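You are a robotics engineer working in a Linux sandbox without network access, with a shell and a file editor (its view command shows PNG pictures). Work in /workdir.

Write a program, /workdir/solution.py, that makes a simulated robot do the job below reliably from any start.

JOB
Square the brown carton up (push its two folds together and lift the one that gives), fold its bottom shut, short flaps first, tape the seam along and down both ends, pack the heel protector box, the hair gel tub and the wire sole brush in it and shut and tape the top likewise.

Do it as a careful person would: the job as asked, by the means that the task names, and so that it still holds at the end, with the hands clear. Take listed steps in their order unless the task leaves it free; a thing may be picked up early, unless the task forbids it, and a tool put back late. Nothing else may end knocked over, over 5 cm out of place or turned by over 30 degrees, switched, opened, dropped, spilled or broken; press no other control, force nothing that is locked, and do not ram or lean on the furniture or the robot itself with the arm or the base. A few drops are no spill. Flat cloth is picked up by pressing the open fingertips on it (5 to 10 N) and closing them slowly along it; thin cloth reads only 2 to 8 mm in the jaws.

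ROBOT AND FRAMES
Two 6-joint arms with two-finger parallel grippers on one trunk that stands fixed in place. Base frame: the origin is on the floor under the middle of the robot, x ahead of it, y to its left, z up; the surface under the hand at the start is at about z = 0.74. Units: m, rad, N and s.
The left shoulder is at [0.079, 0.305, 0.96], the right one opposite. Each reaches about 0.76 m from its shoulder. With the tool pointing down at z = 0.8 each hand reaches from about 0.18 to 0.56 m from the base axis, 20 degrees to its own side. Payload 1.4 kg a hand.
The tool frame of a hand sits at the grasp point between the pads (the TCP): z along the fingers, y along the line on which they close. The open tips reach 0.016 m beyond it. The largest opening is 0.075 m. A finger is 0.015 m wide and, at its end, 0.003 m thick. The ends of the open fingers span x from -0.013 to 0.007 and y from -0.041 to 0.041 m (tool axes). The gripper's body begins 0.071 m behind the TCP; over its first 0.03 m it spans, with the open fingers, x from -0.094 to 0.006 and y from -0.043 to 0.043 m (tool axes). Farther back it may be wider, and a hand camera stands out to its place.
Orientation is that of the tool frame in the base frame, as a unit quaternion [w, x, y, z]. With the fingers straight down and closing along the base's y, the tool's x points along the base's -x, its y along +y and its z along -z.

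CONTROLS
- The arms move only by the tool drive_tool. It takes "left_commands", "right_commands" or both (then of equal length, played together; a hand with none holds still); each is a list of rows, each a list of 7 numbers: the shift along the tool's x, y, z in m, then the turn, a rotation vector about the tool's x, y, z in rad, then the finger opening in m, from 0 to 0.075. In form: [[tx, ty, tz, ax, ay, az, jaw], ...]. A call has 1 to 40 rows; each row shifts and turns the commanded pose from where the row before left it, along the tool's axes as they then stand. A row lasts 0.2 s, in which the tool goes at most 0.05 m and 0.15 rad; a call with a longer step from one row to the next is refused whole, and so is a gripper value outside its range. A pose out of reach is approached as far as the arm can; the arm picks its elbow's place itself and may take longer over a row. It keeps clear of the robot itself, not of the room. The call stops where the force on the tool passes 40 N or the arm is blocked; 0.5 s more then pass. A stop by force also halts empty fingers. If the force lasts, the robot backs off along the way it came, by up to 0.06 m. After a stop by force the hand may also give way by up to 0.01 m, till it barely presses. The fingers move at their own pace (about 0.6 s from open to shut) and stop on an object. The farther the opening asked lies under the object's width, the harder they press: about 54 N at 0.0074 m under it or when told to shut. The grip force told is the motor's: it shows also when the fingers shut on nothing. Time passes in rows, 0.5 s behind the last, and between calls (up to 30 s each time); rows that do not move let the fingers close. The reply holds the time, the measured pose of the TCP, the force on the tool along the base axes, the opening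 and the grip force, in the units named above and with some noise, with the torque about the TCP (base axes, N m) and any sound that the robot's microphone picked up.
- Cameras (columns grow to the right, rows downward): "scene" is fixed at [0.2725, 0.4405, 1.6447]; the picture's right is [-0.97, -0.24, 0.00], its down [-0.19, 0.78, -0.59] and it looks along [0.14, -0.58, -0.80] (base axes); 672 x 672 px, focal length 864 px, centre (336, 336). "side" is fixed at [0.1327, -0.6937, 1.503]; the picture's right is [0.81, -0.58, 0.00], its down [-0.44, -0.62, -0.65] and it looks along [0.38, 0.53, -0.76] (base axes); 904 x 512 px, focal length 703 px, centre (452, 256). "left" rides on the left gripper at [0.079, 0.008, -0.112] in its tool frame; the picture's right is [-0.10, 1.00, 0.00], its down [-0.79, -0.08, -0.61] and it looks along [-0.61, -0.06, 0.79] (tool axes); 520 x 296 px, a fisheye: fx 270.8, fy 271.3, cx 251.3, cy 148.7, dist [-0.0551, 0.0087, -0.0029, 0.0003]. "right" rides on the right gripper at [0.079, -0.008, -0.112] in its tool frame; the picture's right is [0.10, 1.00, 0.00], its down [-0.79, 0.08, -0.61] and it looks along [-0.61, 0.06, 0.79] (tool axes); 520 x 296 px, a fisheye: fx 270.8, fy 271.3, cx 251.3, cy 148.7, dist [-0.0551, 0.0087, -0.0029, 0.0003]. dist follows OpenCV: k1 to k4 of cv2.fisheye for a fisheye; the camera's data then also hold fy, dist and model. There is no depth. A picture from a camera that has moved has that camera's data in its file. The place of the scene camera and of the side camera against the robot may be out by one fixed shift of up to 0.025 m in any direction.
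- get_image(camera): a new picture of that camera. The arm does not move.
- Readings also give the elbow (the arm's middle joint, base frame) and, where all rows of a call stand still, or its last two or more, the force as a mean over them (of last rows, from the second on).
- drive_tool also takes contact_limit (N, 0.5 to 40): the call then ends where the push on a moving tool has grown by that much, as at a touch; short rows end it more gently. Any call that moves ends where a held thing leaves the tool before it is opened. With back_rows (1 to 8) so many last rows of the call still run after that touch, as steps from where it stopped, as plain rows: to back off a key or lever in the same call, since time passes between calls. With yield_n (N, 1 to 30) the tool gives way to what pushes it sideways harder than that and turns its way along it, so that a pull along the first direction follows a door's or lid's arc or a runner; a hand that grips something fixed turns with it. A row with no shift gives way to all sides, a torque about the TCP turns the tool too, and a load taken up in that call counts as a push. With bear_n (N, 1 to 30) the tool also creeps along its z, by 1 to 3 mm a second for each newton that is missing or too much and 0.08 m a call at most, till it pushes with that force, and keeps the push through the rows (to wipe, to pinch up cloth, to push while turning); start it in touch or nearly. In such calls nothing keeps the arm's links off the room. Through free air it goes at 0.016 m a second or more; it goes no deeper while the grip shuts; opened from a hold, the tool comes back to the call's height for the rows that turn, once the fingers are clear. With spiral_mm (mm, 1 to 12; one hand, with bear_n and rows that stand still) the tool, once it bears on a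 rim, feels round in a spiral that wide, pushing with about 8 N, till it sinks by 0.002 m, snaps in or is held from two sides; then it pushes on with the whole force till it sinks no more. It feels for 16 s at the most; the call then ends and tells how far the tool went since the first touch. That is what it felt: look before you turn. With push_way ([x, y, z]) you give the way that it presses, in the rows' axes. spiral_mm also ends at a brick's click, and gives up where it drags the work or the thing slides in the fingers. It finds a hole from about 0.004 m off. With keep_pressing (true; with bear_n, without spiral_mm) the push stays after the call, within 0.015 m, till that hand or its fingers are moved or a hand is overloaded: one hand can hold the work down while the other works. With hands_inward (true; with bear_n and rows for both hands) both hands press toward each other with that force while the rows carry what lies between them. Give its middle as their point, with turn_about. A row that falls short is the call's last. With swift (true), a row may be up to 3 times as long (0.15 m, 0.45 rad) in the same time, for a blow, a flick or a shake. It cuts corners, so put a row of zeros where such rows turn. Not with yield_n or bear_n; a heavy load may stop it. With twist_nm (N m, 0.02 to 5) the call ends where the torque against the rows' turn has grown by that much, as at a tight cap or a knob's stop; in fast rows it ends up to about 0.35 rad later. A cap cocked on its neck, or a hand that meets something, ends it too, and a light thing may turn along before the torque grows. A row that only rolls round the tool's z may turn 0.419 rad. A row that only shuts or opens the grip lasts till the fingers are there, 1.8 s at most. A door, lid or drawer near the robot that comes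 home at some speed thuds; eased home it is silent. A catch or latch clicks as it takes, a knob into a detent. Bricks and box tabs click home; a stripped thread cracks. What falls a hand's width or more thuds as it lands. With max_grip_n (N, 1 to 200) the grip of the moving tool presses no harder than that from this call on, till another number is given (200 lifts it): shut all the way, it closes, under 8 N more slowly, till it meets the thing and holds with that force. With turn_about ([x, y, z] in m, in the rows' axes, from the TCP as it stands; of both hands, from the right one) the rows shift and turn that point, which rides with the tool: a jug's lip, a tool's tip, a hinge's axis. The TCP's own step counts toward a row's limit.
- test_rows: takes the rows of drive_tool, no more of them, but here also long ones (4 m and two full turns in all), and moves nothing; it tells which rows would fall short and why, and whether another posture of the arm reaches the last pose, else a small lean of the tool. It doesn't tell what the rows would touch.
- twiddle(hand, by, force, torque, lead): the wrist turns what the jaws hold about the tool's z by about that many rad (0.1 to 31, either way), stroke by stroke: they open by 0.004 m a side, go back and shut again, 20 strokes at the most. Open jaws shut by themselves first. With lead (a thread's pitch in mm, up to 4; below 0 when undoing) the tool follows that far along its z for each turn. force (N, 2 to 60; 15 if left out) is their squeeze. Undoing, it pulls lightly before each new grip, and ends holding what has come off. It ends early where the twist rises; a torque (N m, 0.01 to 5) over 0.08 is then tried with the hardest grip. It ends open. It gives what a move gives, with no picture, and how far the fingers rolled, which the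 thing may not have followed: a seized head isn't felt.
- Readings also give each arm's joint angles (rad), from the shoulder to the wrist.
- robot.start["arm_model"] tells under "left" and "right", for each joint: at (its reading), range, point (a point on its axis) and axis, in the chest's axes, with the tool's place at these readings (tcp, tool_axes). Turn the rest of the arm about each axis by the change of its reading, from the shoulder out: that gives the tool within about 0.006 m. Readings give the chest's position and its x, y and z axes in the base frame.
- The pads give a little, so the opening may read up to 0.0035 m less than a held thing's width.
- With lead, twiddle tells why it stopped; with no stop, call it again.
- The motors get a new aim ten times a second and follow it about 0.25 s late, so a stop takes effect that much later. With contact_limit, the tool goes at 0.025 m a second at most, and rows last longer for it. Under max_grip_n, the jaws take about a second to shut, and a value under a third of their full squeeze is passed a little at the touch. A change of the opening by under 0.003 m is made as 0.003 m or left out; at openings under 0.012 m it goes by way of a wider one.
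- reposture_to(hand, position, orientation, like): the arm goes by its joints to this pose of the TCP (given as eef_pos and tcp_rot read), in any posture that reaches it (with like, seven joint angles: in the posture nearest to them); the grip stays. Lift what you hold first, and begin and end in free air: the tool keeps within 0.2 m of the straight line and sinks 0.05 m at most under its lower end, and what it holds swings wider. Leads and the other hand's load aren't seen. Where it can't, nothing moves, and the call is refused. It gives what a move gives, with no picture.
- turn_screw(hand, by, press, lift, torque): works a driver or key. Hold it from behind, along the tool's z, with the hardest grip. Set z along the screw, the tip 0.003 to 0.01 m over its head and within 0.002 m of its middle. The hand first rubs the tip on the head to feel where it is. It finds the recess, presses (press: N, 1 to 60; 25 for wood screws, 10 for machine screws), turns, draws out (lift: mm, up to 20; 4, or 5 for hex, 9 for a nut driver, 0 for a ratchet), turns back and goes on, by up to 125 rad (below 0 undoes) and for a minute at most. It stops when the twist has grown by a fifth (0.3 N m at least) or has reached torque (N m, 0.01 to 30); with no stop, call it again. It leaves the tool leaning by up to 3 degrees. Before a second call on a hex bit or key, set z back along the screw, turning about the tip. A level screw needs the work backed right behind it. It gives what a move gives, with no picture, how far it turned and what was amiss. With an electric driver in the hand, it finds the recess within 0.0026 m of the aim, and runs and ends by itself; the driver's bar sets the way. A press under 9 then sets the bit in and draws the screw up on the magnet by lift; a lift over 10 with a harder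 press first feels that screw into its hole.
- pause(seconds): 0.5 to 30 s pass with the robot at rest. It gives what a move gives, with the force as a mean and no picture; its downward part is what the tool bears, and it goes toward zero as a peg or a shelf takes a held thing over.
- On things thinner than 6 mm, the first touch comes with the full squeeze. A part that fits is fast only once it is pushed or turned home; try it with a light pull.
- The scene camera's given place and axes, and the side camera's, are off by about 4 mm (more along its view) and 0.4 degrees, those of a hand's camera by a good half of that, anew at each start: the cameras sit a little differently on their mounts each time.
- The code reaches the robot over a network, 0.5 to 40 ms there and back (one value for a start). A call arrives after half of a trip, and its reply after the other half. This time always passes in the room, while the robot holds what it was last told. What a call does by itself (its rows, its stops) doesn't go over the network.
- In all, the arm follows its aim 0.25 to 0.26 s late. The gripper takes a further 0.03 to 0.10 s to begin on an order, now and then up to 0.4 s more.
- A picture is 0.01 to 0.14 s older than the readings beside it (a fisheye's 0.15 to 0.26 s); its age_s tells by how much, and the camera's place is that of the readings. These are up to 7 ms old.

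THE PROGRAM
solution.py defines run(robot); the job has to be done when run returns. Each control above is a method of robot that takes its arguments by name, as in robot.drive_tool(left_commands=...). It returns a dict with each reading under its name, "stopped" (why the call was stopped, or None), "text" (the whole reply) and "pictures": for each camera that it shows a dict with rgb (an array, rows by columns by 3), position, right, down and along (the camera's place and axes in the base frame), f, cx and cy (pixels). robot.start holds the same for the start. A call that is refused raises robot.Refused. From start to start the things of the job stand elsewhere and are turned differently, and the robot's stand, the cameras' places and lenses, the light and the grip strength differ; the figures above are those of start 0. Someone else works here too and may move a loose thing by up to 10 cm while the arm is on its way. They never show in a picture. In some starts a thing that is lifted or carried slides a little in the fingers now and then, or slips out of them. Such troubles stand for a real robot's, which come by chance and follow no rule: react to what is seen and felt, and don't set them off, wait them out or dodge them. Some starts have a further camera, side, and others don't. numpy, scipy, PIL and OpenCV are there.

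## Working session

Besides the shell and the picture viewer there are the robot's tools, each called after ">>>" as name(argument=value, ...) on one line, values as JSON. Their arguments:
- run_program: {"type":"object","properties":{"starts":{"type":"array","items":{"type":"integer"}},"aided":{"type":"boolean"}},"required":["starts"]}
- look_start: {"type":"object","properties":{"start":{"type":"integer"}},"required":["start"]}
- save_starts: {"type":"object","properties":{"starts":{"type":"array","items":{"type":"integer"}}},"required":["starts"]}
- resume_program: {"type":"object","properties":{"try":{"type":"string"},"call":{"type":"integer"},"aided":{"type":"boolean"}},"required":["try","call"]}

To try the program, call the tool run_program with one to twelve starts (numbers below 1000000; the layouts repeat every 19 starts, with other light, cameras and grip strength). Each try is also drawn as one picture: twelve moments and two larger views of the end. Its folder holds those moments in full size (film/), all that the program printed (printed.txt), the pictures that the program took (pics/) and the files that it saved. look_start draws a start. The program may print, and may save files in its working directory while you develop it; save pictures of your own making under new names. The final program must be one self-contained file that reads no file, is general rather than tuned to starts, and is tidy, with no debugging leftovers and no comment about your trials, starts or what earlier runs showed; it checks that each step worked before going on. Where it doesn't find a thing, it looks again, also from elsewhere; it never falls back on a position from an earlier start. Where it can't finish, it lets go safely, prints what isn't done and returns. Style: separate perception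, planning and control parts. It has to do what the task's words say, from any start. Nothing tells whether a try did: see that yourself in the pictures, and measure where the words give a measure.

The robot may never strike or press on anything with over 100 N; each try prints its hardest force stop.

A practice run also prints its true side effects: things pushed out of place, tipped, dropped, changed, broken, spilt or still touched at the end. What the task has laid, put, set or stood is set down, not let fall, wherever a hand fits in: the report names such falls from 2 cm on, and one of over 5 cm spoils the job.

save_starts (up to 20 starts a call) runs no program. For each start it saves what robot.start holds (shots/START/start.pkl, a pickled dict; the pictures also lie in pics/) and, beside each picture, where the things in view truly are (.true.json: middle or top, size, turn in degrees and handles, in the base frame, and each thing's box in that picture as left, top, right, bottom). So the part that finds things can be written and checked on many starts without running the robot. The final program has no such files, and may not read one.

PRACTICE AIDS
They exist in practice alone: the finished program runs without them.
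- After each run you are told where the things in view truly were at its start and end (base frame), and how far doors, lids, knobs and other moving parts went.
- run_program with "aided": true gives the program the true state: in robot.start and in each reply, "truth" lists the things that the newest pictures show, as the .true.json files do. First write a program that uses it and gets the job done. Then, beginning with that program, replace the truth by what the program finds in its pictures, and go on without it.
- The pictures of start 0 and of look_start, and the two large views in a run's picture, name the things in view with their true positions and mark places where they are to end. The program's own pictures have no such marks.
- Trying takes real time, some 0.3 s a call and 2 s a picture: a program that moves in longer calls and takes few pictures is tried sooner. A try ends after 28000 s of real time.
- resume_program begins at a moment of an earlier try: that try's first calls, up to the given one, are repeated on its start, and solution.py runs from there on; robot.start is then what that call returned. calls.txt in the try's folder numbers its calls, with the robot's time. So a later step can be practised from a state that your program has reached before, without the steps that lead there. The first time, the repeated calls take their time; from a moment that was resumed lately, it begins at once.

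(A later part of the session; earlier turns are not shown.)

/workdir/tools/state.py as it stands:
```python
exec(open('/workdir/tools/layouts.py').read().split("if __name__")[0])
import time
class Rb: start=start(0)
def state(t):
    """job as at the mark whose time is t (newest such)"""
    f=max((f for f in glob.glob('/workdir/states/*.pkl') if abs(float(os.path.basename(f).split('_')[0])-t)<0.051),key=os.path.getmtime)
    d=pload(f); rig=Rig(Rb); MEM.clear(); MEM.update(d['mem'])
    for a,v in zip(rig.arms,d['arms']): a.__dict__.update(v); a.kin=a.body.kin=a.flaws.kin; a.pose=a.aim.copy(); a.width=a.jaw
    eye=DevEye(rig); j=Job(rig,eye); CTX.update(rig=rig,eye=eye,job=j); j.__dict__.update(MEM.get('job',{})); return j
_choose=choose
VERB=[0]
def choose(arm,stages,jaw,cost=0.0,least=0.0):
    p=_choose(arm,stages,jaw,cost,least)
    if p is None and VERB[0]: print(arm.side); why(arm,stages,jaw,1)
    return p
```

View /workdir/runs/111_start83/film.png

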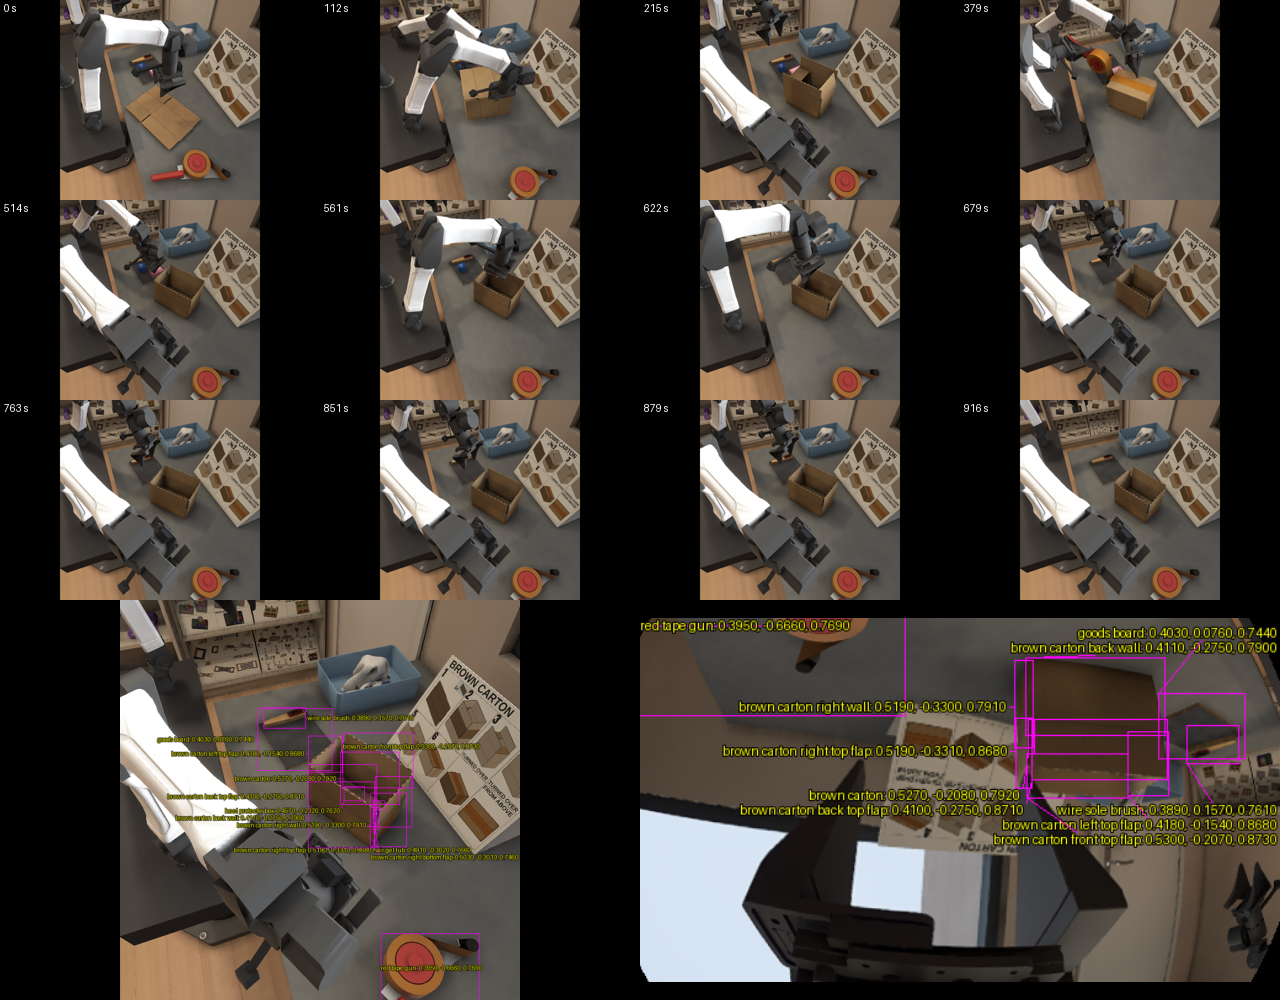

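```bash
cd /workdir && sed -n 330,645p src/b9_plans.py
```

```text
# =============================================================================

SHORTS_IN = {LEFT: 90 * DEG, RIGHT: 90 * DEG}
BRACING = 42 * DEG  # from this angle on a short flap keeps the sleeve square
CREASE_JAW = 0.064


def plan_roll(arm, carton, side, blocks):
    """A path for fingers that pinch a long flap at its left end, turn it in about its hinge and let it come back.

    They point nearly along the hinge, or the broad side of the hand would meet the opposite flap.
    """
    along = np.sign(carton.flap(side, 1)[:3, 0] @ carton.frame[:3, 0])
    slants = np.arange(65, 111, 2.5) * DEG
    inward = np.outer(np.sin(slants), X * along) - np.outer(np.cos(slants), Z)
    pinch = pose((-along * 0.083, Carton.CARD / 2, 0.044), np.concatenate([axes(inward, Y), axes(inward, -Y)]))
    back = pinch @ pose(-Z * 0.05)
    first = carton.flaps[1][side]
    moments = [(first, back, 0), (first, pinch, 0), (min(first, 0), pinch, 5)]
    moments += [(a, pinch, 7) for a in np.linspace(0, 82 * DEG, 6)[1:]]
    moments += [(66 * DEG, pinch, 4), (42 * DEG, pinch, 0), (42 * DEG, back, 0)]
    stages = []
    for angle, grip, push in moments:
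        state = carton.folded({**SHORTS_IN, side: angle})
        solid = [panel for key, panel in state.panels().items() if key not in ((side, 1), (side, 0), (LEFT, 1), (LEFT, 0))]
        stages.append(Stage(state.flap(side, 1) @ grip, around(blocks + solid), -Z * push))
    return choose(arm, stages, 0.01, 2 * np.tile(np.abs(slants - 85 * DEG), 2), 0.004)


def plan_brace(left, right, carton, goal, blocks, slant):
    """Paths for two hands that pinch the short flaps, bring the standing sleeve to a place and shear it square.

    The right one then turns its flap part way in, where it keeps the sleeve square, and later lets it come back. It
    slants far to the near side, to leave room for the other one.
    """
    halfway = carton.sheared(shifted(blend(carton.frame, goal, 0.5), Z * 0.003), carton.skew / 2)
    sheared, square = carton.sheared(shifted(goal, Z * 0.002), -7 * DEG), carton.sheared(goal, 0)
    if not passes(carton, [halfway.frame, goal], blocks):
        return None

    def stages(side, pinch, bend, then, claims):
        angle = carton.flaps[1][side] + bend
        moments = [(halfway, angle, 0, 0), (sheared, angle, 0, 0), (square, angle, 0, 2), *((square, *moment) for moment in then)]
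        moments = [(carton, poses, 0) for poses in closing_in(carton, side, pinch, bend)] + [
            (state, state.flap(side, 1, angle) @ shifted(pinch, Z * back), push) for state, angle, back, push in moments]
        return [at_flap(state, side, poses, blocks, claim, push) for (state, poses, push), claim in zip(moments, claims)]

    first = carton.flaps[1][RIGHT]
    then = [(a, 0, 2) for a in np.linspace(first, max(first, BRACING), 4)[1:]] + [(15 * DEG, *rest) for rest in ((0, 4), (0, 0), (0.05, 0))]
    choices = stages(RIGHT, pinches([0.025 * np.sign(carton.flap(RIGHT, 1)[:3, 0] @ carton.frame[:3, 1])], Carton.WIDTH)[1], 0, then, [None] * 12)
    brace = choose(right, choices, 0.02, 10 * np.abs(choices[5].poses[:, :3, 2] @ goal[:3, 1] - slant))
    if brace is None:
        return None
    claims, (along, pinch) = [right.claim([stage], 0.004) for stage in brace[:9] + brace[8:9]], pinches((-0.02, 0, 0.02), Carton.WIDTH)
    for angle in (-24 * DEG, -32 * DEG):
        then = [(angle, 0, 2)] * 3 + [(angle, 0.04, 0)]
        hold = choose(left, stages(LEFT, pinch, angle - carton.flaps[1][LEFT], then, claims), PINCH_JAW, 5 * np.abs(along) + np.abs(pinch[:, 0, 2]))
        if hold:
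            return {left: hold, right: brace}
    return None


def plan_crease(arm, carton, side, blocks, early, late, least=-0.012):
    """A path for open fingers that fold a short flap in and then pinch it against its wall, so that it stays down.

    One finger leads the flap and the other ends up outside the wall. The claims of the other arm are given for the time
    till the flap is level and for the time after.
    """
    wall, f = carton.wall(side), carton.frame[:3, 1]
    out = wall[:3, 1]
    turns = np.array([rot(out * pitch) @ rot(np.cross(Z, out) * lean) @ axes(-Z, out * sign) for sign in (1, -1)
                      for pitch in np.arange(-50, 51, 5) * DEG for lean in np.arange(5, 26, 5) * DEG])
    aside, turns = each(np.arange(-0.02, 0.031, 0.01), turns)
    inward = -turns[:, :, 1] * np.sign(turns[:, :, 1] @ out)[:, None]

    def stage(angle, point, finger, claim):
        state = carton.folded({side: angle})
        poses = pose(point + np.outer(aside, f) - inward * finger - turns @ TIP, turns)
        return Stage(poses, around(blocks, state, [(side, 1)], claim))

    angles = np.linspace(min(carton.flaps[1][side], 90 * DEG), 90 * DEG, 6)
    stages = [stage(a, apply(carton.flap(side, 1, a), (0, Carton.CARD + off, 0.05)), CREASE_JAW / 2 + 0.004, early)
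              for a, off in zip([angles[0], *angles], [0.016] + [0] * 6)]
    for angle, depth in ((110, 0.025), (130, 0.046), (130, -0.08)):
        stages.append(stage(angle * DEG, apply(wall, (0, -0.011, Carton.HINGE[0] - depth)), 0.0, late))
    stages.insert(0, Stage(shifted(stages[0].poses, Z * 0.03 + out * 0.01), stages[0].space))
    return choose(arm, stages, CREASE_JAW, 10 * np.abs(aside) + 2 * np.abs(inward[:, 2] - 0.25), least)


def plan_roomy_brace(left, right, carton, goal, blocks):
    """Paths for bracing the sleeve at a place that leave the left hand room to crease its flap."""
    braced = carton.sheared(goal, 0).folded({LEFT: -8 * DEG, RIGHT: BRACING})
    for least, slant in ((0.002, 0.8), (0.002, 0.87), (-0.005, 0.8), (-0.005, 0.87)):
        brace = plan_brace(left, right, carton, goal, blocks, slant)
        if brace and plan_crease(left, braced, LEFT, blocks, *(right.claim([stage], 0.004) for stage in brace[right][8:10]), least):
            return brace
    return None


def plan_tuck(arm, carton, blocks, early, late):
    """A path for a fingertip that folds the right flap in and keeps it down while the near flap is turned over it.

    The claims of the other arm are given for the time before and the time after the short flap is down.
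    """
    aside, turns = each((0.015, 0.025), TURNS[TURNS[:, 2, 2] < -0.6])

    def stage(angle, off, near, claim):
        state = carton.folded({RIGHT: angle, NEAR: near})
        flap = state.flap(RIGHT, 1)
        share = np.clip(angle / (80 * DEG), 0, 1)
        point = apply(flap, (0, Carton.CARD + off, 0.047)) + np.outer(share * aside, carton.frame[:3, 1])
        return Stage(touching(point, flap[:3, 1], turns), around(blocks, state, [(RIGHT, 1)], claim))

    angles = np.linspace(min(carton.flaps[1][RIGHT], 80 * DEG), 102 * DEG, 7)
    stages = [stage(a, off, 0, early) for a, off in zip([angles[0], *angles], [0.018] + [0] * 7)]
    stages += [stage(angles[-1], 0, near * DEG, late) for near in (45, 80)]
    stages.append(Stage(shifted(stages[-1].poses, Z * 0.08), stages[-1].space))
    stages.insert(0, Stage(shifted(stages[0].poses, Z * 0.03 + carton.frame[:3, 0] * 0.01), stages[0].space))
    facing = -turns[:, :, 2] @ carton.flap(RIGHT, 1, angles[0])[:3, 1]
    return choose(arm, stages, SHUT, np.where(facing > 0.05, 1 + turns[:, 2, 2], np.inf), -0.002)


CLAMPING = [(0.075, OPEN), (0.035, OPEN), (0.025, 0.058), (0.014, 0.038), (0.005, 0.027), (-0.002, 0.027)]  # height, opening


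def plan_clamp(arm, carton, blocks):
    """A path for open fingers that come down on both long flaps and draw together as these shut."""
    u, f = carton.frame[:3, 0], carton.frame[:3, 1]
    turns = turns_about(f)
    shut = around(blocks, carton.folded(dict.fromkeys(range(4), 90 * DEG)), ALL)
    seam = apply(carton.frame, (-0.06, 0, Carton.HINGE[1] + Carton.CARD))
    stages = [Stage(touching(seam + Z * height, Z, turns), shut) for height, _ in CLAMPING]
    stages.append(Stage(stages[-1].poses, shut, -Z * 14))
    path = choose(arm, stages, 0.06, 2 * np.abs(turns[:, :, 2] @ u - 0.65))
    return path and path[:-1]


# =============================================================================
# Planning: taping
# =============================================================================

_END, _TOP = Carton.LENGTH / 2 + Carton.CARD + Gun.RADIUS, Carton.HINGE[1] + Carton.CARD + Gun.RADIUS
# The roller's x and z on the carton, the gun's tilt in degrees, and its push along x and downward.
# The tape tears where it spans more than about 0.05 m without being pressed on.
STICKING = [(_END + 0.03, 0, 0, 0, 0), (_END, 0, 0, 0, 0), *((_END - 0.005, z, 0, -5, 0) for z in (0, 0.016))]
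UP_AND_ON = [*((_END - 0.005, z, 0, -5, 0) for z in (0.032, 0.044)), (_END - 0.005, _TOP - 0.005, 0, -2, 0),
             (0.082, _TOP + 0.001, 7, 0, 0), (0.076, _TOP, 9, 0, 6), *((x, _TOP, 12, 0, 8) for x in (0.065, 0.04, 0.01))]
ALONG = [(x, _TOP, tilt, 0, 8) for x, tilt in ((-0.015, 22), (-0.04, 33), (-0.06, 44), (-0.08, 55))]
OVER = [(-0.097, _TOP, 58, 0, 5), (-0.115, _TOP - 0.002, 60, 0, 1), (-_END - 0.01, 0.04, 62, 0, 0), (-_END - 0.006, 0.024, 62, 0, 0)]
DOWN = [(-_END, z, 62, 5, 0) for z in (0.024, 0.014, 0.005)]
CUTTING = [(-_END, 0.005, tilt, 2, 0) for tilt in (52, 44, 36, 28, 20)]


def plan_taping(carton, hold, moments):
    """The path of the hand for some moments of the taping; hold is the gun's frame in the hand's."""
    u = carton.frame[:3, 0]
    path = []
    for x, z, tilt, along, down in moments:
        turn = rot(np.cross(u, Z) * tilt * DEG) @ np.column_stack([-Z, u, np.cross(u, Z)])
        path.append((pose(apply(carton.frame, (x, 0, z)) - turn @ Gun.ROLLER, turn) @ inverse(hold), u * along - Z * down))
    return path


def can_tape(arm, carton, hold):
    """Whether the hand reaches all of the way."""
    return min(arm.margin(*stage) for stage in plan_taping(carton, hold, STICKING + UP_AND_ON + ALONG + OVER + DOWN + CUTTING[:-1])) > 0.03


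def plan_steady(arm, carton, blocks, claim):
    """A path for a fingertip that presses the shut carton on the table, beside the tape."""
    spot, turns = each([(x, y, Carton.HINGE[1] + Carton.CARD) for x in (-0.03, 0, 0.03, 0.06) for y in (0, 0.035)], TURNS[::2])
    space = around(blocks, carton, ALL, claim)
    stages = [Stage(touching(apply(carton.frame, spot) + Z * h, Z, turns), space, -Z * push) for h, push in ((0.03, 0), (0, 0), (0, 13))]
    return choose(arm, stages, SHUT, 1.5 * (1 + turns[:, 2, 2]), 0.004)


SHUTTING_PLACES = vec(0.44, -0.21, -56 * DEG), vec(0.47, -0.22, -55 * DEG)  # x, y and yaw for the bottom and for the top


def can_shut(left, right, carton, blocks):
    """Whether the hands can do all that has to be done at the open end of the carton where it stands."""
    creased = carton.folded({LEFT: 85 * DEG})
    if not (can_tape(right, carton, inverse(Gun.TAPING[0])) and plan_clamp(left, carton, blocks)
            and plan_roll(left, creased.folded({NEAR: SPRUNG}), FAR, blocks)):
        return False
    roll = plan_roll(left, creased, NEAR, blocks)
    return bool(roll and plan_tuck(right, creased, blocks, left.claim(roll[2:3], 0.004), left.claim(roll[3:], 0.016))
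                and all(plan_stow(right, carton, good) for good in GOODS if carton.taped)
                and plan_roomy_brace(left, right, carton, carton.frame, blocks))


def shutting_place(left, right, sealed, blocks, tried):
    """The place nearest to the best one, apart from those tried, where the carton can be shut once so many of its ends are sealed."""
    carton, best = Carton(np.eye(4)), SHUTTING_PLACES[sealed]
    carton = carton.with_tape().flipped() if sealed else carton

    def away(place, others):
        return min((np.linalg.norm((place - other) * (1, 1, 0.2)) for other in others), default=1.0)

    places = [best + (x, y, yaw * DEG) for x in (0, 0.015, -0.015, 0.03) for y in (0, -0.02, 0.02) for yaw in (0, 5, -5)]
    places = sorted(places, key=lambda place: (away(place, tried) < 0.022, away(place, [best])))
    return next((place for place in places if can_shut(left, right, carton.standing(*place), blocks)), places[0])


# =============================================================================
# Planning: taking things and setting them down
# =============================================================================

STOWING_TILT = 12
TABLE_EDGE = 0.33  # nearer to the robot than this there may be no table


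def taking(grips, space):
    """The stages in which a thing is taken at one of the tool poses and lifted."""
    return [Stage(T, space) for T in (grips @ pose(-Z * 0.07), grips, shifted(grips, Z * 0.04))]


def plan_transfer(arm, grips, start, goal, space, jaw, cost=0.0):
    """The stages of taking a thing by one of the grips, followed by those of the same grip at the goal."""
    return choose(arm, taking(start @ grips, space) + taking(goal @ grips, space), jaw, cost, 0.002)


def plan_righting(arm, frame, goal, space):
    """A path that raises the flipped gun by its handle till it hangs, followed by four stages that would do so at a goal.

    Over the goal the hand holds it aslant, so that its nose glides forward as it is lowered and it comes to lie on its plate.
    """
    leans = np.arange(-18, 19, 6) * DEG
    pitch, low, high, pull = (a.reshape(-1, 1) for a in np.meshgrid(np.arange(-30, 31, 10) * DEG, leans, leans, np.arange(7) * 0.03))

    def swing(grip, heading, top, rise):
        out = unit((grip[:3, 3] - arm.kin.base) * (1, 1, 0))
        stages = [Stage(pose(apply(grip, (ahead, 0, height)) - out * pull * share, grip[:3, :3] @ rot(X * (low + (high - low) * share))
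                             @ rot(-Y * (pitch + (top * DEG - pitch) * share)) @ hand(heading)), space)
                  for ahead, height, share in [(0, 0.07, 0), (0, 0, 0), *rise]]
        return choose(arm, stages, OPEN, (np.abs(pitch) + 6 * np.abs(low) + 3 * np.abs(high) + 6 * pull)[:, 0], -0.002)

    for heading, top in ((heading, top) for top in (0, 15, -15, 30) for heading in (0, math.pi)):
        up = swing(frame @ pose(FlippedGun.heavy_at + Z * 0.003), heading, top, [(0, 0.04, 0), (0.02, 0.15, 0.3), (0.08, 0.22, 0.7), (0.14, 0.27, 1)])
        down = up and swing(goal @ pose(FlippedGun.heavy_at * (1, -1, 1)), math.pi - heading, 32 - top, [(0, 0.19, 0.9), (0, 0.24, 1)])
        if down:
            return up + down
    return None


def hanging_hold(tool, hold):
    """The gun's frame in the hand's once it hangs from a tool pose; hold is the frame in which it was taken, flipped."""
    across = -tool[:3, 1] * np.sign(hold[1, 1])
    return inverse(tool) @ pose(tool[:3, 3], axes(np.cross(-Z, across), across)) @ pose(-FlippedGun.heavy_at * (1, -1, 1))


def good_grips(point, tilts, leans=(0,)):
    """Grips across a good at a point, with the hand's camera toward its +x and raised by the tilts (degrees)."""
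    turns = np.array([rot(X * lean * DEG) @ hand(math.pi) @ rot(Y * tilt * DEG) for tilt in tilts for lean in leans])
    return pose(point - turns @ TIP, turns)


def plan_stow(arm, carton, good):
    """A path that lowers a good to its slot in the carton.

    The hand only just fits between the short flaps: tilted, with its camera over the one that is nearer to the slot.
    """
    yaws, end = np.arange(-8, 9, 2) * DEG, np.sign(good.slot[0])
    floor = Carton.CARD - Carton.HINGE[1] + good.grip[2]
    space = around([], carton, [(side, -1) for side in range(4)])
    entering = [((0.05 * end, y, floor + height), lean * DEG) for y, height, lean in ((0.004, 0.19, 16), (0.008, 0.135, 10), (0.005, 0.09, 4))]
    moments = entering + [((*good.slot, floor + height), good.lean) for height in (0.045, 0.03, 0.018, 0.008, 0)]
    stages = [Stage(carton.frame @ pose(place, rot(X * lean) @ rot(np.outer(yaws + math.pi * (end < 0), Z)))
                    @ good_grips(np.zeros(3), [STOWING_TILT]), space) for place, lean in moments]
    return choose(arm, stages, good.size[1], 8 * np.abs(yaws), -0.02)


def fetching_grips(good):
    """The grips by which a good can be stowed, and what speaks against each."""
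    grips = good_grips(good.grip, STOWING_TILT + np.array([-6, 0, 6]), (-12, -6, 0, 6, 12))
    cost = 5 * np.abs(grips[:, 2, 0] - math.sin(STOWING_TILT * DEG)) + 5 * np.abs(grips[:, 2, 1])
    return (good.alike[:, None] @ grips).reshape(-1, 4, 4), np.tile(cost, len(good.alike))


def plan_fetch(arm, good, frame, space):
    grips, cost = fetching_grips(good)
    return choose(arm, taking(frame @ grips, space), good.jaw, cost, 0.002)


def free_places(good, frame, board, blocks):
    """Where a good may be set down, on the board or beside it, the nearest to a frame first."""
    spots = [frame[:2, 3], *((x, y) for x in np.arange(0.27, 0.56, 0.02) for y in np.arange(-0.5, 0.2, 0.02))]
    places = np.array([pose((*spot, TABLE), rot(Z * yaw)) for spot in sorted(spots, key=partial(math.dist, frame[:2, 3]))
                       for yaw in np.arange(0, 180, 20) * DEG])
    outline = np.array([(x, y, 0.004, 0) for x in (-0.5, -0.25, 0, 0.25, 0.5) for y in (-0.5, 0.5)]) * (*good.size[:2], 1, 1)
    on_board = (np.abs(placed(inverse(board.frame) @ places, outline)[..., :2]) < board.half[:2] - 0.003).all((1, 2))
    places[on_board, 2, 3] += 2 * board.half[2]
    clear = [Obstacles(these).distances(placed(places, outline)).min((1, 2)) for these in (blocks, [board])]
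    edge = min(TABLE_EDGE, board.frame[0, 3] - np.abs(board.frame[0, :3]) @ board.half) if board.frame[2, 3] > 0.5 else TABLE_EDGE
    return places[(clear[0] > 0.022) & (on_board | (clear[1] > 0.012) & (places[:, 0, 3] > edge + 0.035))]


def plan_relay(giver, taker, good, frame, board, blocks, carton):
    """A transfer by which one hand puts a good down where the other can take it for stowing."""
    places = free_places(good, frame, board, [*blocks, *carton.panels().values()])
    places = np.concatenate([places, places @ pose(R=rot(Z * math.pi))], 1).reshape(-1, 4, 4)
    space = around(blocks, carton, floors=[board])
    grips, cost = fetching_grips(good)
    poses = places[:, None] @ grips[cost < 0.01][::max(1, len(good.alike) // 2)]
    margin = np.min([taker.kin.margin(stage.poses) for stage in taking(poses, space)], 0)
    able = margin > 0.15
    margin[able] *= space.room(taker.body, taker.held(good.jaw), taker.kin.joints(poses[able])) > 0.004
    best = np.flatnonzero(margin.max(1) > 0.15)[:900:3]
    places = places[best]
    price = 3 * np.linalg.norm(places[:, :3, 3] - frame[:3, 3], axis=1) - 3 * np.minimum(margin[best].max(1), 0.4)
    grips = (good.alike[::max(1, len(good.alike) // 8), None] @ good_grips(good.grip * Z, range(-40, 41, 10), range(-30, 31, 10))).reshape(-1, 4, 4)
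    grips = grips[np.min([giver.kin.margin(stage.poses) for stage in taking(frame @ grips, space)], 0) > 0.05]
    which, grips = each(range(len(places)), grips)
    which = which.astype(int)
    cost = 2 + 2 * grips[:, 2, 2] + 3 * np.abs(grips[:, 2, 1]) + price[which]
    return plan_transfer(giver, grips, frame, places[which], space, good.jaw, cost) if len(which) else None
```

```bash
cd /workdir && cat src/b4_eye.py tools/dry.py
```

```text
def spread_of(thing, shift, turn):
    """By how much the numbers of a thing at rest may be off, if its place is known so well."""
    if not isinstance(thing, Carton):
        return vec(shift, shift, *((0.006, 0.1, 0.1) if thing.kind.fallen else (0.003, 0.01, 0.01)), turn)
    if thing.flat:
        return vec(shift, shift, 0.0005, 0.003, 0.003, turn, *[0.01] * 9)
    loose = {-1: 0.03 if thing.upright else 0.1, 1: 0.08 if thing.shut else 0.12}
    flaps = np.repeat([0.002 if end in thing.taped else loose[end] for end in (-1, 1)], 4)
    return vec(shift, shift, 0.0015, 0.015, 0.015, turn, 0.03 if thing.taped else 0.12, *flaps)


class Eye:
    """Looks, and keeps a belief about the things on the table and about the robot's own flaws."""

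    NAMES = ("carton", *(kind.name for kind in (Gun, *GOODS, Board)))
    ENOUGH, FAIR = 25, 0.36  # a thing is seen with so many points of its edges in view, and so much support for them
    FAINT = {TUB.name: 0.26, BRUSH.name: 0.26}  # what is glossy or rounded is only missed with less support than this

    def __init__(self, rig):
        self.rig, self.belief, self.fit, self.last_seen = rig, Belief(), None, None
        self.kinds = {kind.name: [kind] for kind in (Gun, *GOODS, Board)}  # the ways in which each thing may lie
        self.hints = {}  # where to look first for the things that are forgotten
        for arm in rig.arms:
            self.belief = self.belief.with_(arm.side, arm.flaws, Flaws.SPREAD)
        self.fixed = [name for name in rig.robot.start["pictures"] if name not in SIDES]
        for name in self.fixed:
            camera = Thing(None, View(rig.robot.start["pictures"][name], name).told)
            self.belief = self.belief.with_(name, camera, [0.012] * 3 + [0.007] * 3)

    @property
    def carton(self):
        return self.belief.guesses.get("carton")

    @property
    def board(self):
        """The board as a block; far below the table while it is not found."""
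        return self.belief.guesses.get("board", Thing(Board, pose())).hull()[0]

    def knows(self, name):
        return name in self.belief.guesses

    def frame(self, name):
        return self.belief.guesses[name].frame

    def kind(self, name):
        return self.belief.guesses[name].kind

    def whereabouts(self, name):
        """Where a thing is, or else where it was last; None if it has never been seen."""
        return self.frame(name)[:3, 3] if self.knows(name) else self.hints.get(name)

    def packed(self, name):
        return self.knows(name) and self.knows("carton") and self.carton.upright and self.carton.holds(self.frame(name)[:3, 3])

    def blocks(self, but=()):
        """All that stands on the table besides the carton, as plain blocks."""
        return [BACKGROUND] + [block for name, thing in self.belief.things().items() if name not in ("carton", *but) and not self.packed(name)
                               for block in thing.hull()]

    def expect(self, carton):
        self.belief = self.belief.with_("carton", carton, spread_of(carton, 0.015, 0.12))

    def forget(self, name):
        """Forget a thing that is taken or gone; returns where it lay."""
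        frame, self.belief = self.frame(name), self.belief.without(name)
        self.hints[name] = frame[:3, 3]
        return frame

    def set_down(self, kind, frame):
        """Expect a thing that has left a hand to lie level, right under that place."""
        thing = Thing(kind, pose((*frame[:2, 3], kind.level), rot(Z * yaw_of(frame))))
        self.belief = self.belief.with_(kind.name, thing, spread_of(thing, 0.008, 0.1))

    def drop(self, name, point):
        """Note that a thing has fallen from near a point, and may lie in any way."""
        self.kinds[name], self.hints[name] = FALLEN[name], vec(*point[:2], TABLE)

    def see_held(self, kind, arm, hold):
        """The frame of a held thing in the hand's, as the pictures show it; None if they do not."""
        self.belief = self.belief.with_(kind.name, Thing(kind, arm.pose @ hold), [0.005] * 3 + [0.06] * 3)
        self.look(held=kind.name)
        frame = self.forget(kind.name)
        return inverse(arm.pose) @ frame if self.seen(kind.name) else None

    def glimpse(self, name):
        """Whether at least the paint of a good is seen inside of the open carton; it is then taken to lie there."""
        shape = Thing(self.kinds[name][0], pose(Z * (TABLE + 0.02)))
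        for place in likely_places(shape, self.fit.views, self.carton.blocks(), 1, (self.carton.frame[:2, 3], 0.08)):
            self.belief = self.belief.with_(name, place, spread_of(place, 0.015, 0.12))
        return self.packed(name)

    def seen(self, name, fit=None):
        support, count = (fit or self.fit).support(name)
        return count >= self.ENOUGH and support >= self.FAIR

    def lost(self, name, fit=None):
        support, count = (fit or self.fit).support(name)
        return count >= self.ENOUGH and support < self.FAINT.get(name, self.FAIR)

    def tint(self, frame):
        """How much deeper in colour the carton is at a frame's origin than to either side of it; None if no picture shows that."""
        points = apply(frame, np.array([(x, y, 0) for y in (-0.052, 0.052, -0.006, 0.006) for x in (-0.008, 0, 0.008)]))
        scenery, tints = Scenery([block for thing in self.belief.things().values() for block in thing.blocks()]), []
        for view in self.fit.views:
            sight = points - view.place
            shown = view.shows(points) & (scenery.cast(view.place, unit(sight))[0] > np.linalg.norm(sight, axis=1) - 0.006)
            shown = shown.reshape(4, 3).all(1)
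            if shown[:2].any() and shown[2:].all() and unit(sight[-1]) @ frame[:3, 2] < -0.25:
                logs = np.log(view.colours(view.project(points.reshape(4, 3, 3))) + 8).mean(1)
                tint = logs[:, 0] - logs[:, 2]
                tints.append(tint[2:].min() - tint[:2][shown[:2]].min())
        return max(tints, default=None)

    def look(self, hands=SIDES, sought=(), held=None):
        """Take pictures, follow up all that they show and search them for the things sought."""
        self.rig.rest()
        self.digest([self._view(name, held is None) for name in (*self.fixed, *hands)], sought, held)
        for arm in self.rig.arms:
            arm.calibrate(self.belief.guesses[arm.side])

    def _view(self, name, cargo_hides):
        own = next((arm for arm in self.rig.arms if arm.side == name), None)
        view = View(self.rig.robot.get_image(camera=name)["pictures"][name], name, own and own.stance)
        for arm in self.rig.arms:
            balls = arm.body.balls(arm.q, arm.body.hand(arm.width))[:9 if arm is own else None] + (0, 0, 0, 0.008)
            view.balls = np.vstack([view.balls, balls, placed(arm.pose, arm.cargo if cargo_hides else [])])
        if own:
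            view.mask_hand(own.reading, own.width)
        return view

    def digest(self, views, sought=(), held=None):
        prior = self.belief
        for name in prior.things():
            prior = prior.loosened(name, np.pad((0.002, 0.002, 0, 0, 0, 0.015), (0, len(prior.spans[name]) - 6)))
        fit = self._first_fit(prior, views)
        for name, thing in prior.things().items():
            if name == "carton":
                fit = self._follow_carton(fit, thing)
            elif name != held and self._doubted(name, fit):
                fit = self._seek(fit, name, self._shapes(name) if thing.kind.fallen else [thing], (thing.frame[:2, 3], 0.14))
        for name in sought:
            goods = [fit.belief.guesses[good.name].frame[:2, 3] for good in GOODS if good.name in fit.belief.guesses]
            if name not in prior.guesses and (name != "board" or goods):
                fit = self._seek(fit, name, self._shapes(name), (np.mean(goods, 0), 0.12) if name == "board" else None)
        if "carton" in fit.belief.guesses and fit.belief.guesses["carton"].flat:
            fit = self._try_half_turn(fit)
        self.belief, self.fit = fit.belief, fit
        if self.seen("carton"):
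            self.last_seen = self.carton
        for name in self.belief.things():
            if name not in ("carton", held) and not self.packed(name) and not self.kind(name).fallen:
                self._put_on_support(name)

    def _doubted(self, name, fit):
        """Whether a thing is in view but shows so poorly that it may lie elsewhere, or after a fall in another way."""
        support, count = fit.support(name)
        return count >= self.ENOUGH and support < (0.6 if self.kind(name).fallen and not self.packed(name) else 0.45)

    def _shapes(self, name):
        """A thing that is sought, in each of the ways in which it may lie."""
        if name == "carton":
            return [Carton.lying(0.4, 0, 0, 88 * DEG)]
        return [Thing(kind, pose((0.4, 0, kind.level))) for kind in self.kinds[name]]

    @staticmethod
    def _first_fit(prior, views):
        """The fit of what is known; where a wrist's offsets are still in doubt, the best of several."""
        doubtful = [number for view in views if view.stance for number in prior.spans[view.name][3:6]
                    if prior.covariance[number, number] > (1.5 * DEG) ** 2]
        if not doubtful:
            return Fit(prior, views)
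        steps = np.eye(len(prior.covariance) + 6 * len(views))[doubtful] * 4 * DEG
        return max((Fit(prior, views, (40, 20, 10, 5), step) for step in (0 * steps[0], *steps, *-steps)), key=lambda fit: fit.score)

    def _follow_carton(self, fit, expected):
        """The fit with the carton as expected, or else as it was before, or else in any way in which it may have fallen."""
        fit = self._try_flaps(fit)
        for shapes, distance in (([expected, self.last_seen or expected], 0.12), ([expected, *expected.ways_to_rest()], 0.25)):
            support, count = fit.support("carton")
            if support > (0.4 if expected.shut else 0.48) or count < self.ENOUGH:
                break
            found = self._seek(fit, "carton", shapes, (expected.frame[:2, 3], distance))
            fit = fit if found is fit else self._try_flaps(found)
        return fit

    def _seek(self, fit, name, shapes, near=None):
        """The fit with a thing put where it is seen best, in one of the ways in which it may lie."""
        others = [block for key, thing in fit.belief.things().items() if key not in (name, "board") for block in thing.blocks()]
        fit.place_cameras()
        places = [place for shape in shapes for place in likely_places(shape, fit.views, others, 4, near)]
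        return self._try_places(fit, name, [place.named_like(shapes[0]) for place in places] if name == "carton" else places)

    def _try_places(self, fit, name, places):
        """The best of the fit and those with a thing at other places."""
        known, change, tries = fit.prior.without(name), np.delete(fit.change, fit.prior.spans.get(name, [])), []
        for place in places:
            spread = spread_of(place, 0.015, 0.12)
            tries.append(Fit(known.with_(name, place, spread), fit.views, (16, 8, 5), np.insert(change, len(known.covariance), 0 * spread)))
        DBG2('seek', name, [(round(t.score), np.round(t.support(name), 2).tolist()) for t in tries], round(fit.score))
        return max([fit] + [attempt for attempt in tries if self.seen(name, attempt)], key=lambda attempt: attempt.score)

    def _try_half_turn(self, fit):
        """The fit with the flat carton the other way round, if that is clearly better. Only its slits tell the two ways apart."""
        sheet = fit.belief.guesses["carton"]
        other = self._try_places(fit, "carton", [sheet.moved(turn_about(sheet.frame[:3, 3], Z * math.pi) @ sheet.frame)])
        return other if other.score > fit.score + 8 else fit

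    def _try_flaps(self, fit):
        """The fit with other angles for the flaps at the carton's open end, where these show better.

        A flap whose edges are found is only tried upright, and so is a short one beside a long one that is folded, unless
        it is trapped under that. A flap that is down shows less well.
        """
        for side in (NEAR, FAR, LEFT, RIGHT):
            carton, angles = fit.prior.guesses["carton"], fit.belief.guesses["carton"].flaps[1] / DEG
            if fit.support("carton", [3 * side + 2])[0] > 0.5:
                others = [5] * int(angles[side] > 60)
            else:
                others = (5, 85) if side in (LEFT, RIGHT) and angles[[NEAR, FAR]].max() > 25 else range(-21, 100, 13)
            if carton.flat or 1 in carton.taped or not others:
                continue
            change, tries = fit.change.copy(), []
            change[fit.prior.spans["carton"][11 + side]] = 0
            for angle in others:
                prior = fit.prior.loosened("carton", 0.1 * np.eye(15)[11 + side])
                prior.guesses["carton"] = carton.folded({side: angle * DEG})
                tries.append(Fit(prior, fit.views, (6,), change))
            best = max(tries, key=lambda attempt: attempt.score)
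            best = Fit(best.prior, fit.views, (8, 5), best.change)
            DBG2('flap', side, round(fit.belief.guesses["carton"].flaps[1][side] / DEG), np.round(fit.support("carton", [3 * side + 2]), 2), '>', round(best.belief.guesses["carton"].flaps[1][side] / DEG), np.round(best.support("carton", [3 * side + 2]), 2), round(best.score - fit.score))
            angle, (support, count) = best.belief.guesses["carton"].flaps[1][side] / DEG, best.support("carton", [3 * side + 2])
            if best.score > fit.score + 10 and angle < 105 and count >= self.ENOUGH and support > np.interp(angle, (50, 75), (0.53, 0.38)):
                fit = best
        return fit

    def _put_on_support(self, name):
        """Use that a thing lies level, on the table or on the board."""
        frame, board = self.frame(name), self.board
        inside = (board.half - np.abs(apply(inverse(board.frame), frame[:3, 3])))[:2].min() if self.knows("board") else 0
        level = self.kind(name).level if name in ("gun", "board") else TABLE + 2 * board.half[2] * (inside > 0)
        if name in ("gun", "board") or abs(inside) > 0.01:
            for number, change in zip((2, 3, 4), (level - frame[2, 3], frame[1, 2], -frame[0, 2])):
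                self.belief = self.belief.pinned(name, number, change, 0.001 if number == 2 else 0.005)
"""dry run of the steps with ideal outcomes and random flaws: python3 tools/dry.py 0 4 ... (start = layout + 19*seed)"""
exec(open('/workdir/tools/state.py').read())
import sys,traceback
GUNS={1:(0.40,-0.48,-8),2:(0.55,-0.449,14),4:(0.459,-0.564,-11),7:(0.41,-0.55,0),8:(0.5,-0.5,-20),9:(0.48,-0.53,8),10:(0.55,-0.65,3),11:(0.55,-0.6,-10),12:(0.57,-0.595,7),13:(0.55,-0.54,0),14:(0.4,-0.45,-12),15:(0.53,-0.5,10)}
class Mock:
    Refused=KeyError; n=0; t=0.0
    def __init__(s,i): s.start=start(i)
    def reply(s): s.n+=1; return dict(s.start,stopped=None,text='heard: snap',time_s=s.t)
    def drive_tool(s,**k):
        for h in ('left_commands','right_commands'):
            if h in k:
                r=np.array(k[h]); assert 1<=len(r)<=40 and np.linalg.norm(r[:,:3],axis=1).max()<=0.05 and np.linalg.norm(r[:,3:6],axis=1).max()<=0.15,(h,np.linalg.norm(r[:,:3],axis=1).max(),np.linalg.norm(r[:,3:6],axis=1).max())
        s.t+=0.5+0.2*len(r); return s.reply()
    def pause(s,**k): return s.reply()
    def reposture_to(s,**k): return s.reply()
NEAREST={}
def ideal(self,*a,**k):
    for arm,p in a[0].items():
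        m=min(arm.flaws.nominal.margin(arm.loaded(*(x if isinstance(x,tuple) else (x,NO_FORCE)))) for x in p)
        if m<0.01: print('!!MARGIN',arm.side,round(m,3),traceback.extract_stack()[-3].name,end=' ')
        if CTX['eye'].clutter:
            B=arm.body.balls(arm.kin.joints(np.array([x[0] if isinstance(x,tuple) else x for x in p])),arm.held()); D=Obstacles(CTX['eye'].clutter).distances(B); d=D.min(); w=np.unravel_index(D.argmin(),D.shape)
            if d<NEAREST.get('d',9): NEAREST.update(d=float(round(d,3)),at='>'.join(f.name for f in traceback.extract_stack()[-6:-2]),ball=arm.side+I(B[w[:2]],1000),t=round(self.robot.t))
    r=_follow(self,*a,**k)
    for x in self.arms: x.pose=x.aim.copy(); x.q=x.kin.joints(x.aim); x.width=max(x.jaw,CTX.get('girth',0.0036))
    return r
Rig.follow=ideal
Rig.note=lambda self,r: setattr(self,'reply',r) or setattr(self,'sounds',['snap'] if any(f.name=='cut_tape' for f in traceback.extract_stack()) else []) or r
class Ideal(Eye):
    def __init__(s,rig,i):
        Eye.__init__(s,rig); s.th=th=truth(i%19)
        if 'red tape gun' not in th: x,y,a=GUNS[i%19]; th['red tape gun']=dict(centre=vec(x,y,0.769),yaw=a,size=[.3,.13,.058])
        s.expect(true_sheet(th) if 'brown carton' in th else Carton.lying(0.37,-0.06,-108*DEG,88*DEG))
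        for n in NAMES:
            if NAMES[n] in th: Eye.set_down(s,s.kinds[n][0],true_frame(th,n))
        s.clutter=true_blocks(th,False,NAMES.values())
        rng=np.random.default_rng(i)
        for a in rig.arms:
            if i>=19: a.calibrate(a.flaws.nudged(Flaws.SPREAD*rng.normal(0,0.9,19)))
        s.rng=rng; s.jit=i>=19; s.moves=int(i>=57)*2
    def expect(s,c):
        if getattr(s,'jit',0) and s.carton is not None and np.abs(c.frame-s.carton.frame).max()>0.02 and amiss(c.frame,s.carton.frame)<0.7 and np.abs(c.frame[:3,3]-s.carton.frame[:3,3]).max()>1e-4:
            c=c.moved(shifted(turn_about(c.frame[:3,3],Z*s.rng.normal(0,2.5*DEG))@c.frame,(*s.rng.normal(0,0.005,2),0)))
        Eye.expect(s,c)
    def look(s,*a,**k):
        if s.moves and s.rng.uniform()<0.04 and not CTX['job'].loads:
            n=s.rng.choice([n for n in s.NAMES[:5] if s.knows(n) and not s.packed(n)]); th=s.belief.guesses[n]
            for _ in range(30):
                d=rot(Z*s.rng.uniform(0,6.3))@X*s.rng.uniform(0.03,0.1); t2=th.moved(shifted(th.frame,d))
                pts=np.vstack([apply(b.frame,Scenery.CORNERS*b.half) for b in t2.blocks()]); pts=np.column_stack([np.vstack([pts,t2.frame[:3,3]]),np.zeros(len(pts)+1)])
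                oth=[b for m,t in s.belief.things().items() if m!=n and not s.packed(m) for b in t.blocks()]+s.clutter
                if oth and pts[:,0].min()>0.25 and pts[:,1].min()>-0.8 and Obstacles(oth).distances(pts).min()>0.02 and not (n=='carton' and any(s.packed(g.name) for g in GOODS)):
                    if n not in('carton','gun'): t2=t2.moved(pose((*t2.frame[:2,3],TABLE),t2.frame[:3,:3]))
                    s.belief.guesses[n]=t2; s.moves-=1; print('[moved %s %s]'%(n[:4],I(d[:2],1000)),end=''); break
    def seen(s,*a): return True
    def tint(s,f): return 0.7
    def lost(s,*a): return False
    def set_down(s,kind,goal): name=kind.name; Eye.set_down(s,kind,goal); print('' if name=='gun' or s.packed(name) else '[relay '+name[:4]+']',end='')
    def see_held(s,name,arm,hold): return hold
def SHOW(*a): pass
_take=Hands.take
def take(s,arm,kind,plan):
    CTX['girth']=kind.girth; p=_take(s,arm,kind,plan); CTX.pop('girth'); return p
Hands.take=take
def bear(s,arm,look=False):
    l=s.loads[arm]; arm.carry(placed(l.hold,l.kind.balls),l.kind.weight,apply(l.hold,l.kind.heavy_at)); return l
Hands.bear=bear
_print=print
def print(*a,**k):
    if a[0]!='Done:': _print(*a,**k)
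REC=MARK=GOOD=ROLLER=DBG=SHOW
if __name__=='__main__':
  for i in map(int,sys.argv[1:]):
    r=Mock(i%19); rig=Rig(r); eye=Ideal(rig,i); MEM.clear(); j=Job(rig,eye); CTX.update(rig=rig,eye=eye,job=j,woes=0,most=6); t0=time.time(); NEAREST.clear()
    print(i,*[I((a.flaws.numbers[3:6])/DEG) for a in rig.arms],end=' ')
    try: print(j.do(),r.n,'calls',round(r.t),'s; cpu',round(time.time()-t0),NEAREST if NEAREST.get('d',1)<0.02 else '')
    except Trouble as e: print('TROUBLE',e,[f.name for f in traceback.extract_tb(e.__traceback__)][2:])
    except SystemExit: print('GIVEN UP')
    except KeyError as e: print('missing',e)
```

```bash
cd /workdir && cat tools/replay.py tools/state.py; head -c 1200 runs/111_start83/calls.txt; echo; tail -c 600 runs/111_start83/calls.txt; ls runs/111_start83/pics | wc -l; cat runs/111_start83/pics/011_left.json | head -c 1500
```

```text
"""offline replay of recorded looks: python3 tools/replay.py RUN [chain] [t ...]"""
exec(open('/workdir/tools/state.py').read())
import sys
def sights(run):
    out=[]
    with open(f'/workdir/runs/{run}/sights.pkl','rb') as f:
        while True:
            try: out.append(_U(f).load())
            except EOFError: return out
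            for n,g in out[-1]['prior'].guesses.items():
                if isinstance(g,Thing) and not hasattr(g,'kind'): g.kind={k.name:k for k in (Gun,*GOODS,Board)}.get(n)
def views_of(d,cams=CAMERAS):
    out=[]
    for v in d['views']:
        if v.name in cams: w=copy.copy(v); w.rgb=np.float32(cv2.imdecode(v.rgb,1)); w.free=cv2.imdecode(v.free,0); out.append(w)
    return out
def redo(d,cams=CAMERAS,prior=None):
    eye=Eye.__new__(Eye); eye.belief=prior or d['prior']; eye.last_seen=d.get('last_seen'); eye.hints={}; eye.kinds=dict(d.get('kinds') or {k.name:[k] for k in (Gun,*GOODS,Board)}); eye.digest(views_of(d,cams),d['sought'],d['held']); return eye
def show(fit,k=1.0,cams=CAMERAS,only=None):
    ims=[]; fit.place_cameras()
    S=Scenery([b for t in fit.belief.things().values() for b in t.blocks()])
    for v in fit.views:
        if v.name not in cams: continue
        t=Trace(v,S,4); f=(t.weights*np.exp(-0.5*t.offsets**2/1.44)).sum(1)
        im=cv2.resize(np.clip(v.rgb[:,:,::-1],0,255).astype(np.uint8),None,fx=k,fy=k,interpolation=cv2.INTER_CUBIC)
        for q,g in zip(t.pixels,f): cv2.circle(im,tuple(np.int32((q+.5)*k*16)),14,(0,255,0) if g>0.25 else (0,0,255),-1,cv2.LINE_AA,4)
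        px=t.pixels if only is None else t.pixels[np.array(fit.names)[t.owners]==only]
        if (v.stance is None or only) and len(px):
            lo=np.maximum(px.min(0)*k-25,0).astype(int); hi=(px.max(0)*k+25).astype(int); im=im[lo[1]:hi[1],lo[0]:hi[0]]
        if len(px): ims.append(im)
    return ims
def tile(ims,f='/workdir/tmp/a.png',width=1500):
    rows=[[]]
    for im in ims:
        if sum(i.shape[1] for i in rows[-1])+im.shape[1]>width: rows.append([])
        rows[-1].append(im)
    rows=[np.hstack([np.pad(i,((0,max(j.shape[0] for j in r)-i.shape[0]),(0,0),(0,0))) for i in r]) for r in rows if r]
    w=max(r.shape[1] for r in rows); cv2.imwrite(f,np.vstack([np.pad(r,((0,0),(0,w-r.shape[1]),(0,0))) for r in rows]))
if __name__=='__main__':
    L=sights(sys.argv[1]); ts=[float(a) for a in sys.argv[2:] if a[0].isdigit()]; cams=[c for c in CAMERAS if '-'+c not in sys.argv]; V2[0]='-v' in sys.argv; ims=[]
    for d in L:
        if ts and min(abs(d['t']-t) for t in ts)>0.6: continue
        t0=time.time(); eye=redo(d,cams); print(f"{d['t']:.0f}",d['step'][1 if d['step'][0] in('inspect','glance') else 0],errors(eye,d['truth'],bool(ts)),f'{time.time()-t0:.1f}s')
        if ts: ims+=show(eye.fit,1.5 if '-c' in sys.argv else 1,only='carton' if '-c' in sys.argv else None)
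    if ims: tile(ims)
exec(open('/workdir/tools/layouts.py').read().split("if __name__")[0])
import time
class Rb: start=start(0)
def state(t):
    """job as at the mark whose time is t (newest such)"""
    f=max((f for f in glob.glob('/workdir/states/*.pkl') if abs(float(os.path.basename(f).split('_')[0])-t)<0.051),key=os.path.getmtime)
    d=pload(f); rig=Rig(Rb); MEM.clear(); MEM.update(d['mem'])
    for a,v in zip(rig.arms,d['arms']): a.__dict__.update(v); a.kin=a.body.kin=a.flaws.kin; a.pose=a.aim.copy(); a.width=a.jaw
    eye=DevEye(rig); j=Job(rig,eye); CTX.update(rig=rig,eye=eye,job=j); j.__dict__.update(MEM.get('job',{})); return j
_choose=choose
VERB=[0]
def choose(arm,stages,jaw,cost=0.0,least=0.0):
    p=_choose(arm,stages,jaw,cost,least)
    if p is None and VERB[0]: print(arm.side); why(arm,stages,jaw,1)
    return p
1 2.6 s drive_tool
2 5.0 s drive_tool
3 6.0 s pause
4 6.0 s get_image
5 6.1 s get_image
6 9.9 s drive_tool
7 11.0 s pause
8 11.0 s get_image
9 11.1 s get_image
10 11.1 s get_image
11 11.2 s get_image
12 20.8 s drive_tool
13 21.9 s pause
14 21.9 s get_image
15 21.9 s get_image
16 22.0 s get_image
17 22.0 s get_image
18 26.6 s drive_tool
19 28.7 s drive_tool
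20 29.8 s pause
21 29.8 s get_image
22 29.9 s get_image
23 29.9 s get_image
24 30.0 s get_image
25 33.2 s drive_tool
26 34.2 s pause
27 34.3 s get_image
28 34.4 s get_image
29 34.4 s get_image
30 34.5 s get_image
31 36.3 s drive_tool
32 37.0 s drive_tool
33 38.1 s pause
34 38.1 s get_image
35 38.2 s get_image
36 38.2 s get_image
37 40.7 s drive_tool
38 41.8 s pause
39 41.8 s get_image
40 41.9 s get_image
41 41.9 s get_image
42 43.6 s drive_tool
43 44.8 s drive_tool
44 46.1 s drive_tool
45 47.9 s drive_tool
46 48.6 s drive_tool
47 50.0 s drive_tool
48 51.2 s drive_tool
49 51.9 s drive_tool
50 53.9 s drive_tool
51 55.2 s drive_tool
52 56.3 s pause
53 56.3 s get_image
54 56.4 s get_image
55 56.4 s get_image
56 62.0 s drive_tool
57 65.6 s drive_tool
58 66.4 s drive_tool
59 67.1 s drive_tool
60 67.9 s drive_tool
61 68.9 s pause
62 68.

779 891.4 s drive_tool
780 892.2 s drive_tool
781 892.9 s drive_tool
782 893.9 s pause
783 894.0 s get_image
784 894.0 s get_image
785 894.1 s get_image
786 896.6 s drive_tool
787 897.8 s drive_tool
788 898.7 s drive_tool
789 899.7 s drive_tool
790 901.5 s drive_tool
791 902.2 s drive_tool
792 903.0 s drive_tool
793 904.2 s drive_tool
794 905.1 s drive_tool
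795 906.5 s drive_tool
796 908.3 s drive_tool
797 909.4 s pause
798 909.4 s get_image
799 909.4 s get_image
800 909.5 s get_image
801 909.5 s get_image
802 911.2 s pause
803 912.0 s drive_tool
804 913.4 s drive_tool
805 916.1 s drive_tool
510
{"position": [0.2703, -0.0439, 1.0237], "right": [0.9097, 0.4146, 0.0228], "down": [0.1913, -0.467, 0.8633], "along": [0.3686, -0.781, -0.5041], "f": 270.8, "cx": 251.3, "cy": 148.7, "fy": 271.3, "dist": [-0.0551, 0.0087, -0.0029, 0.0003], "model": "fisheye", "age_s": 0.155}
```

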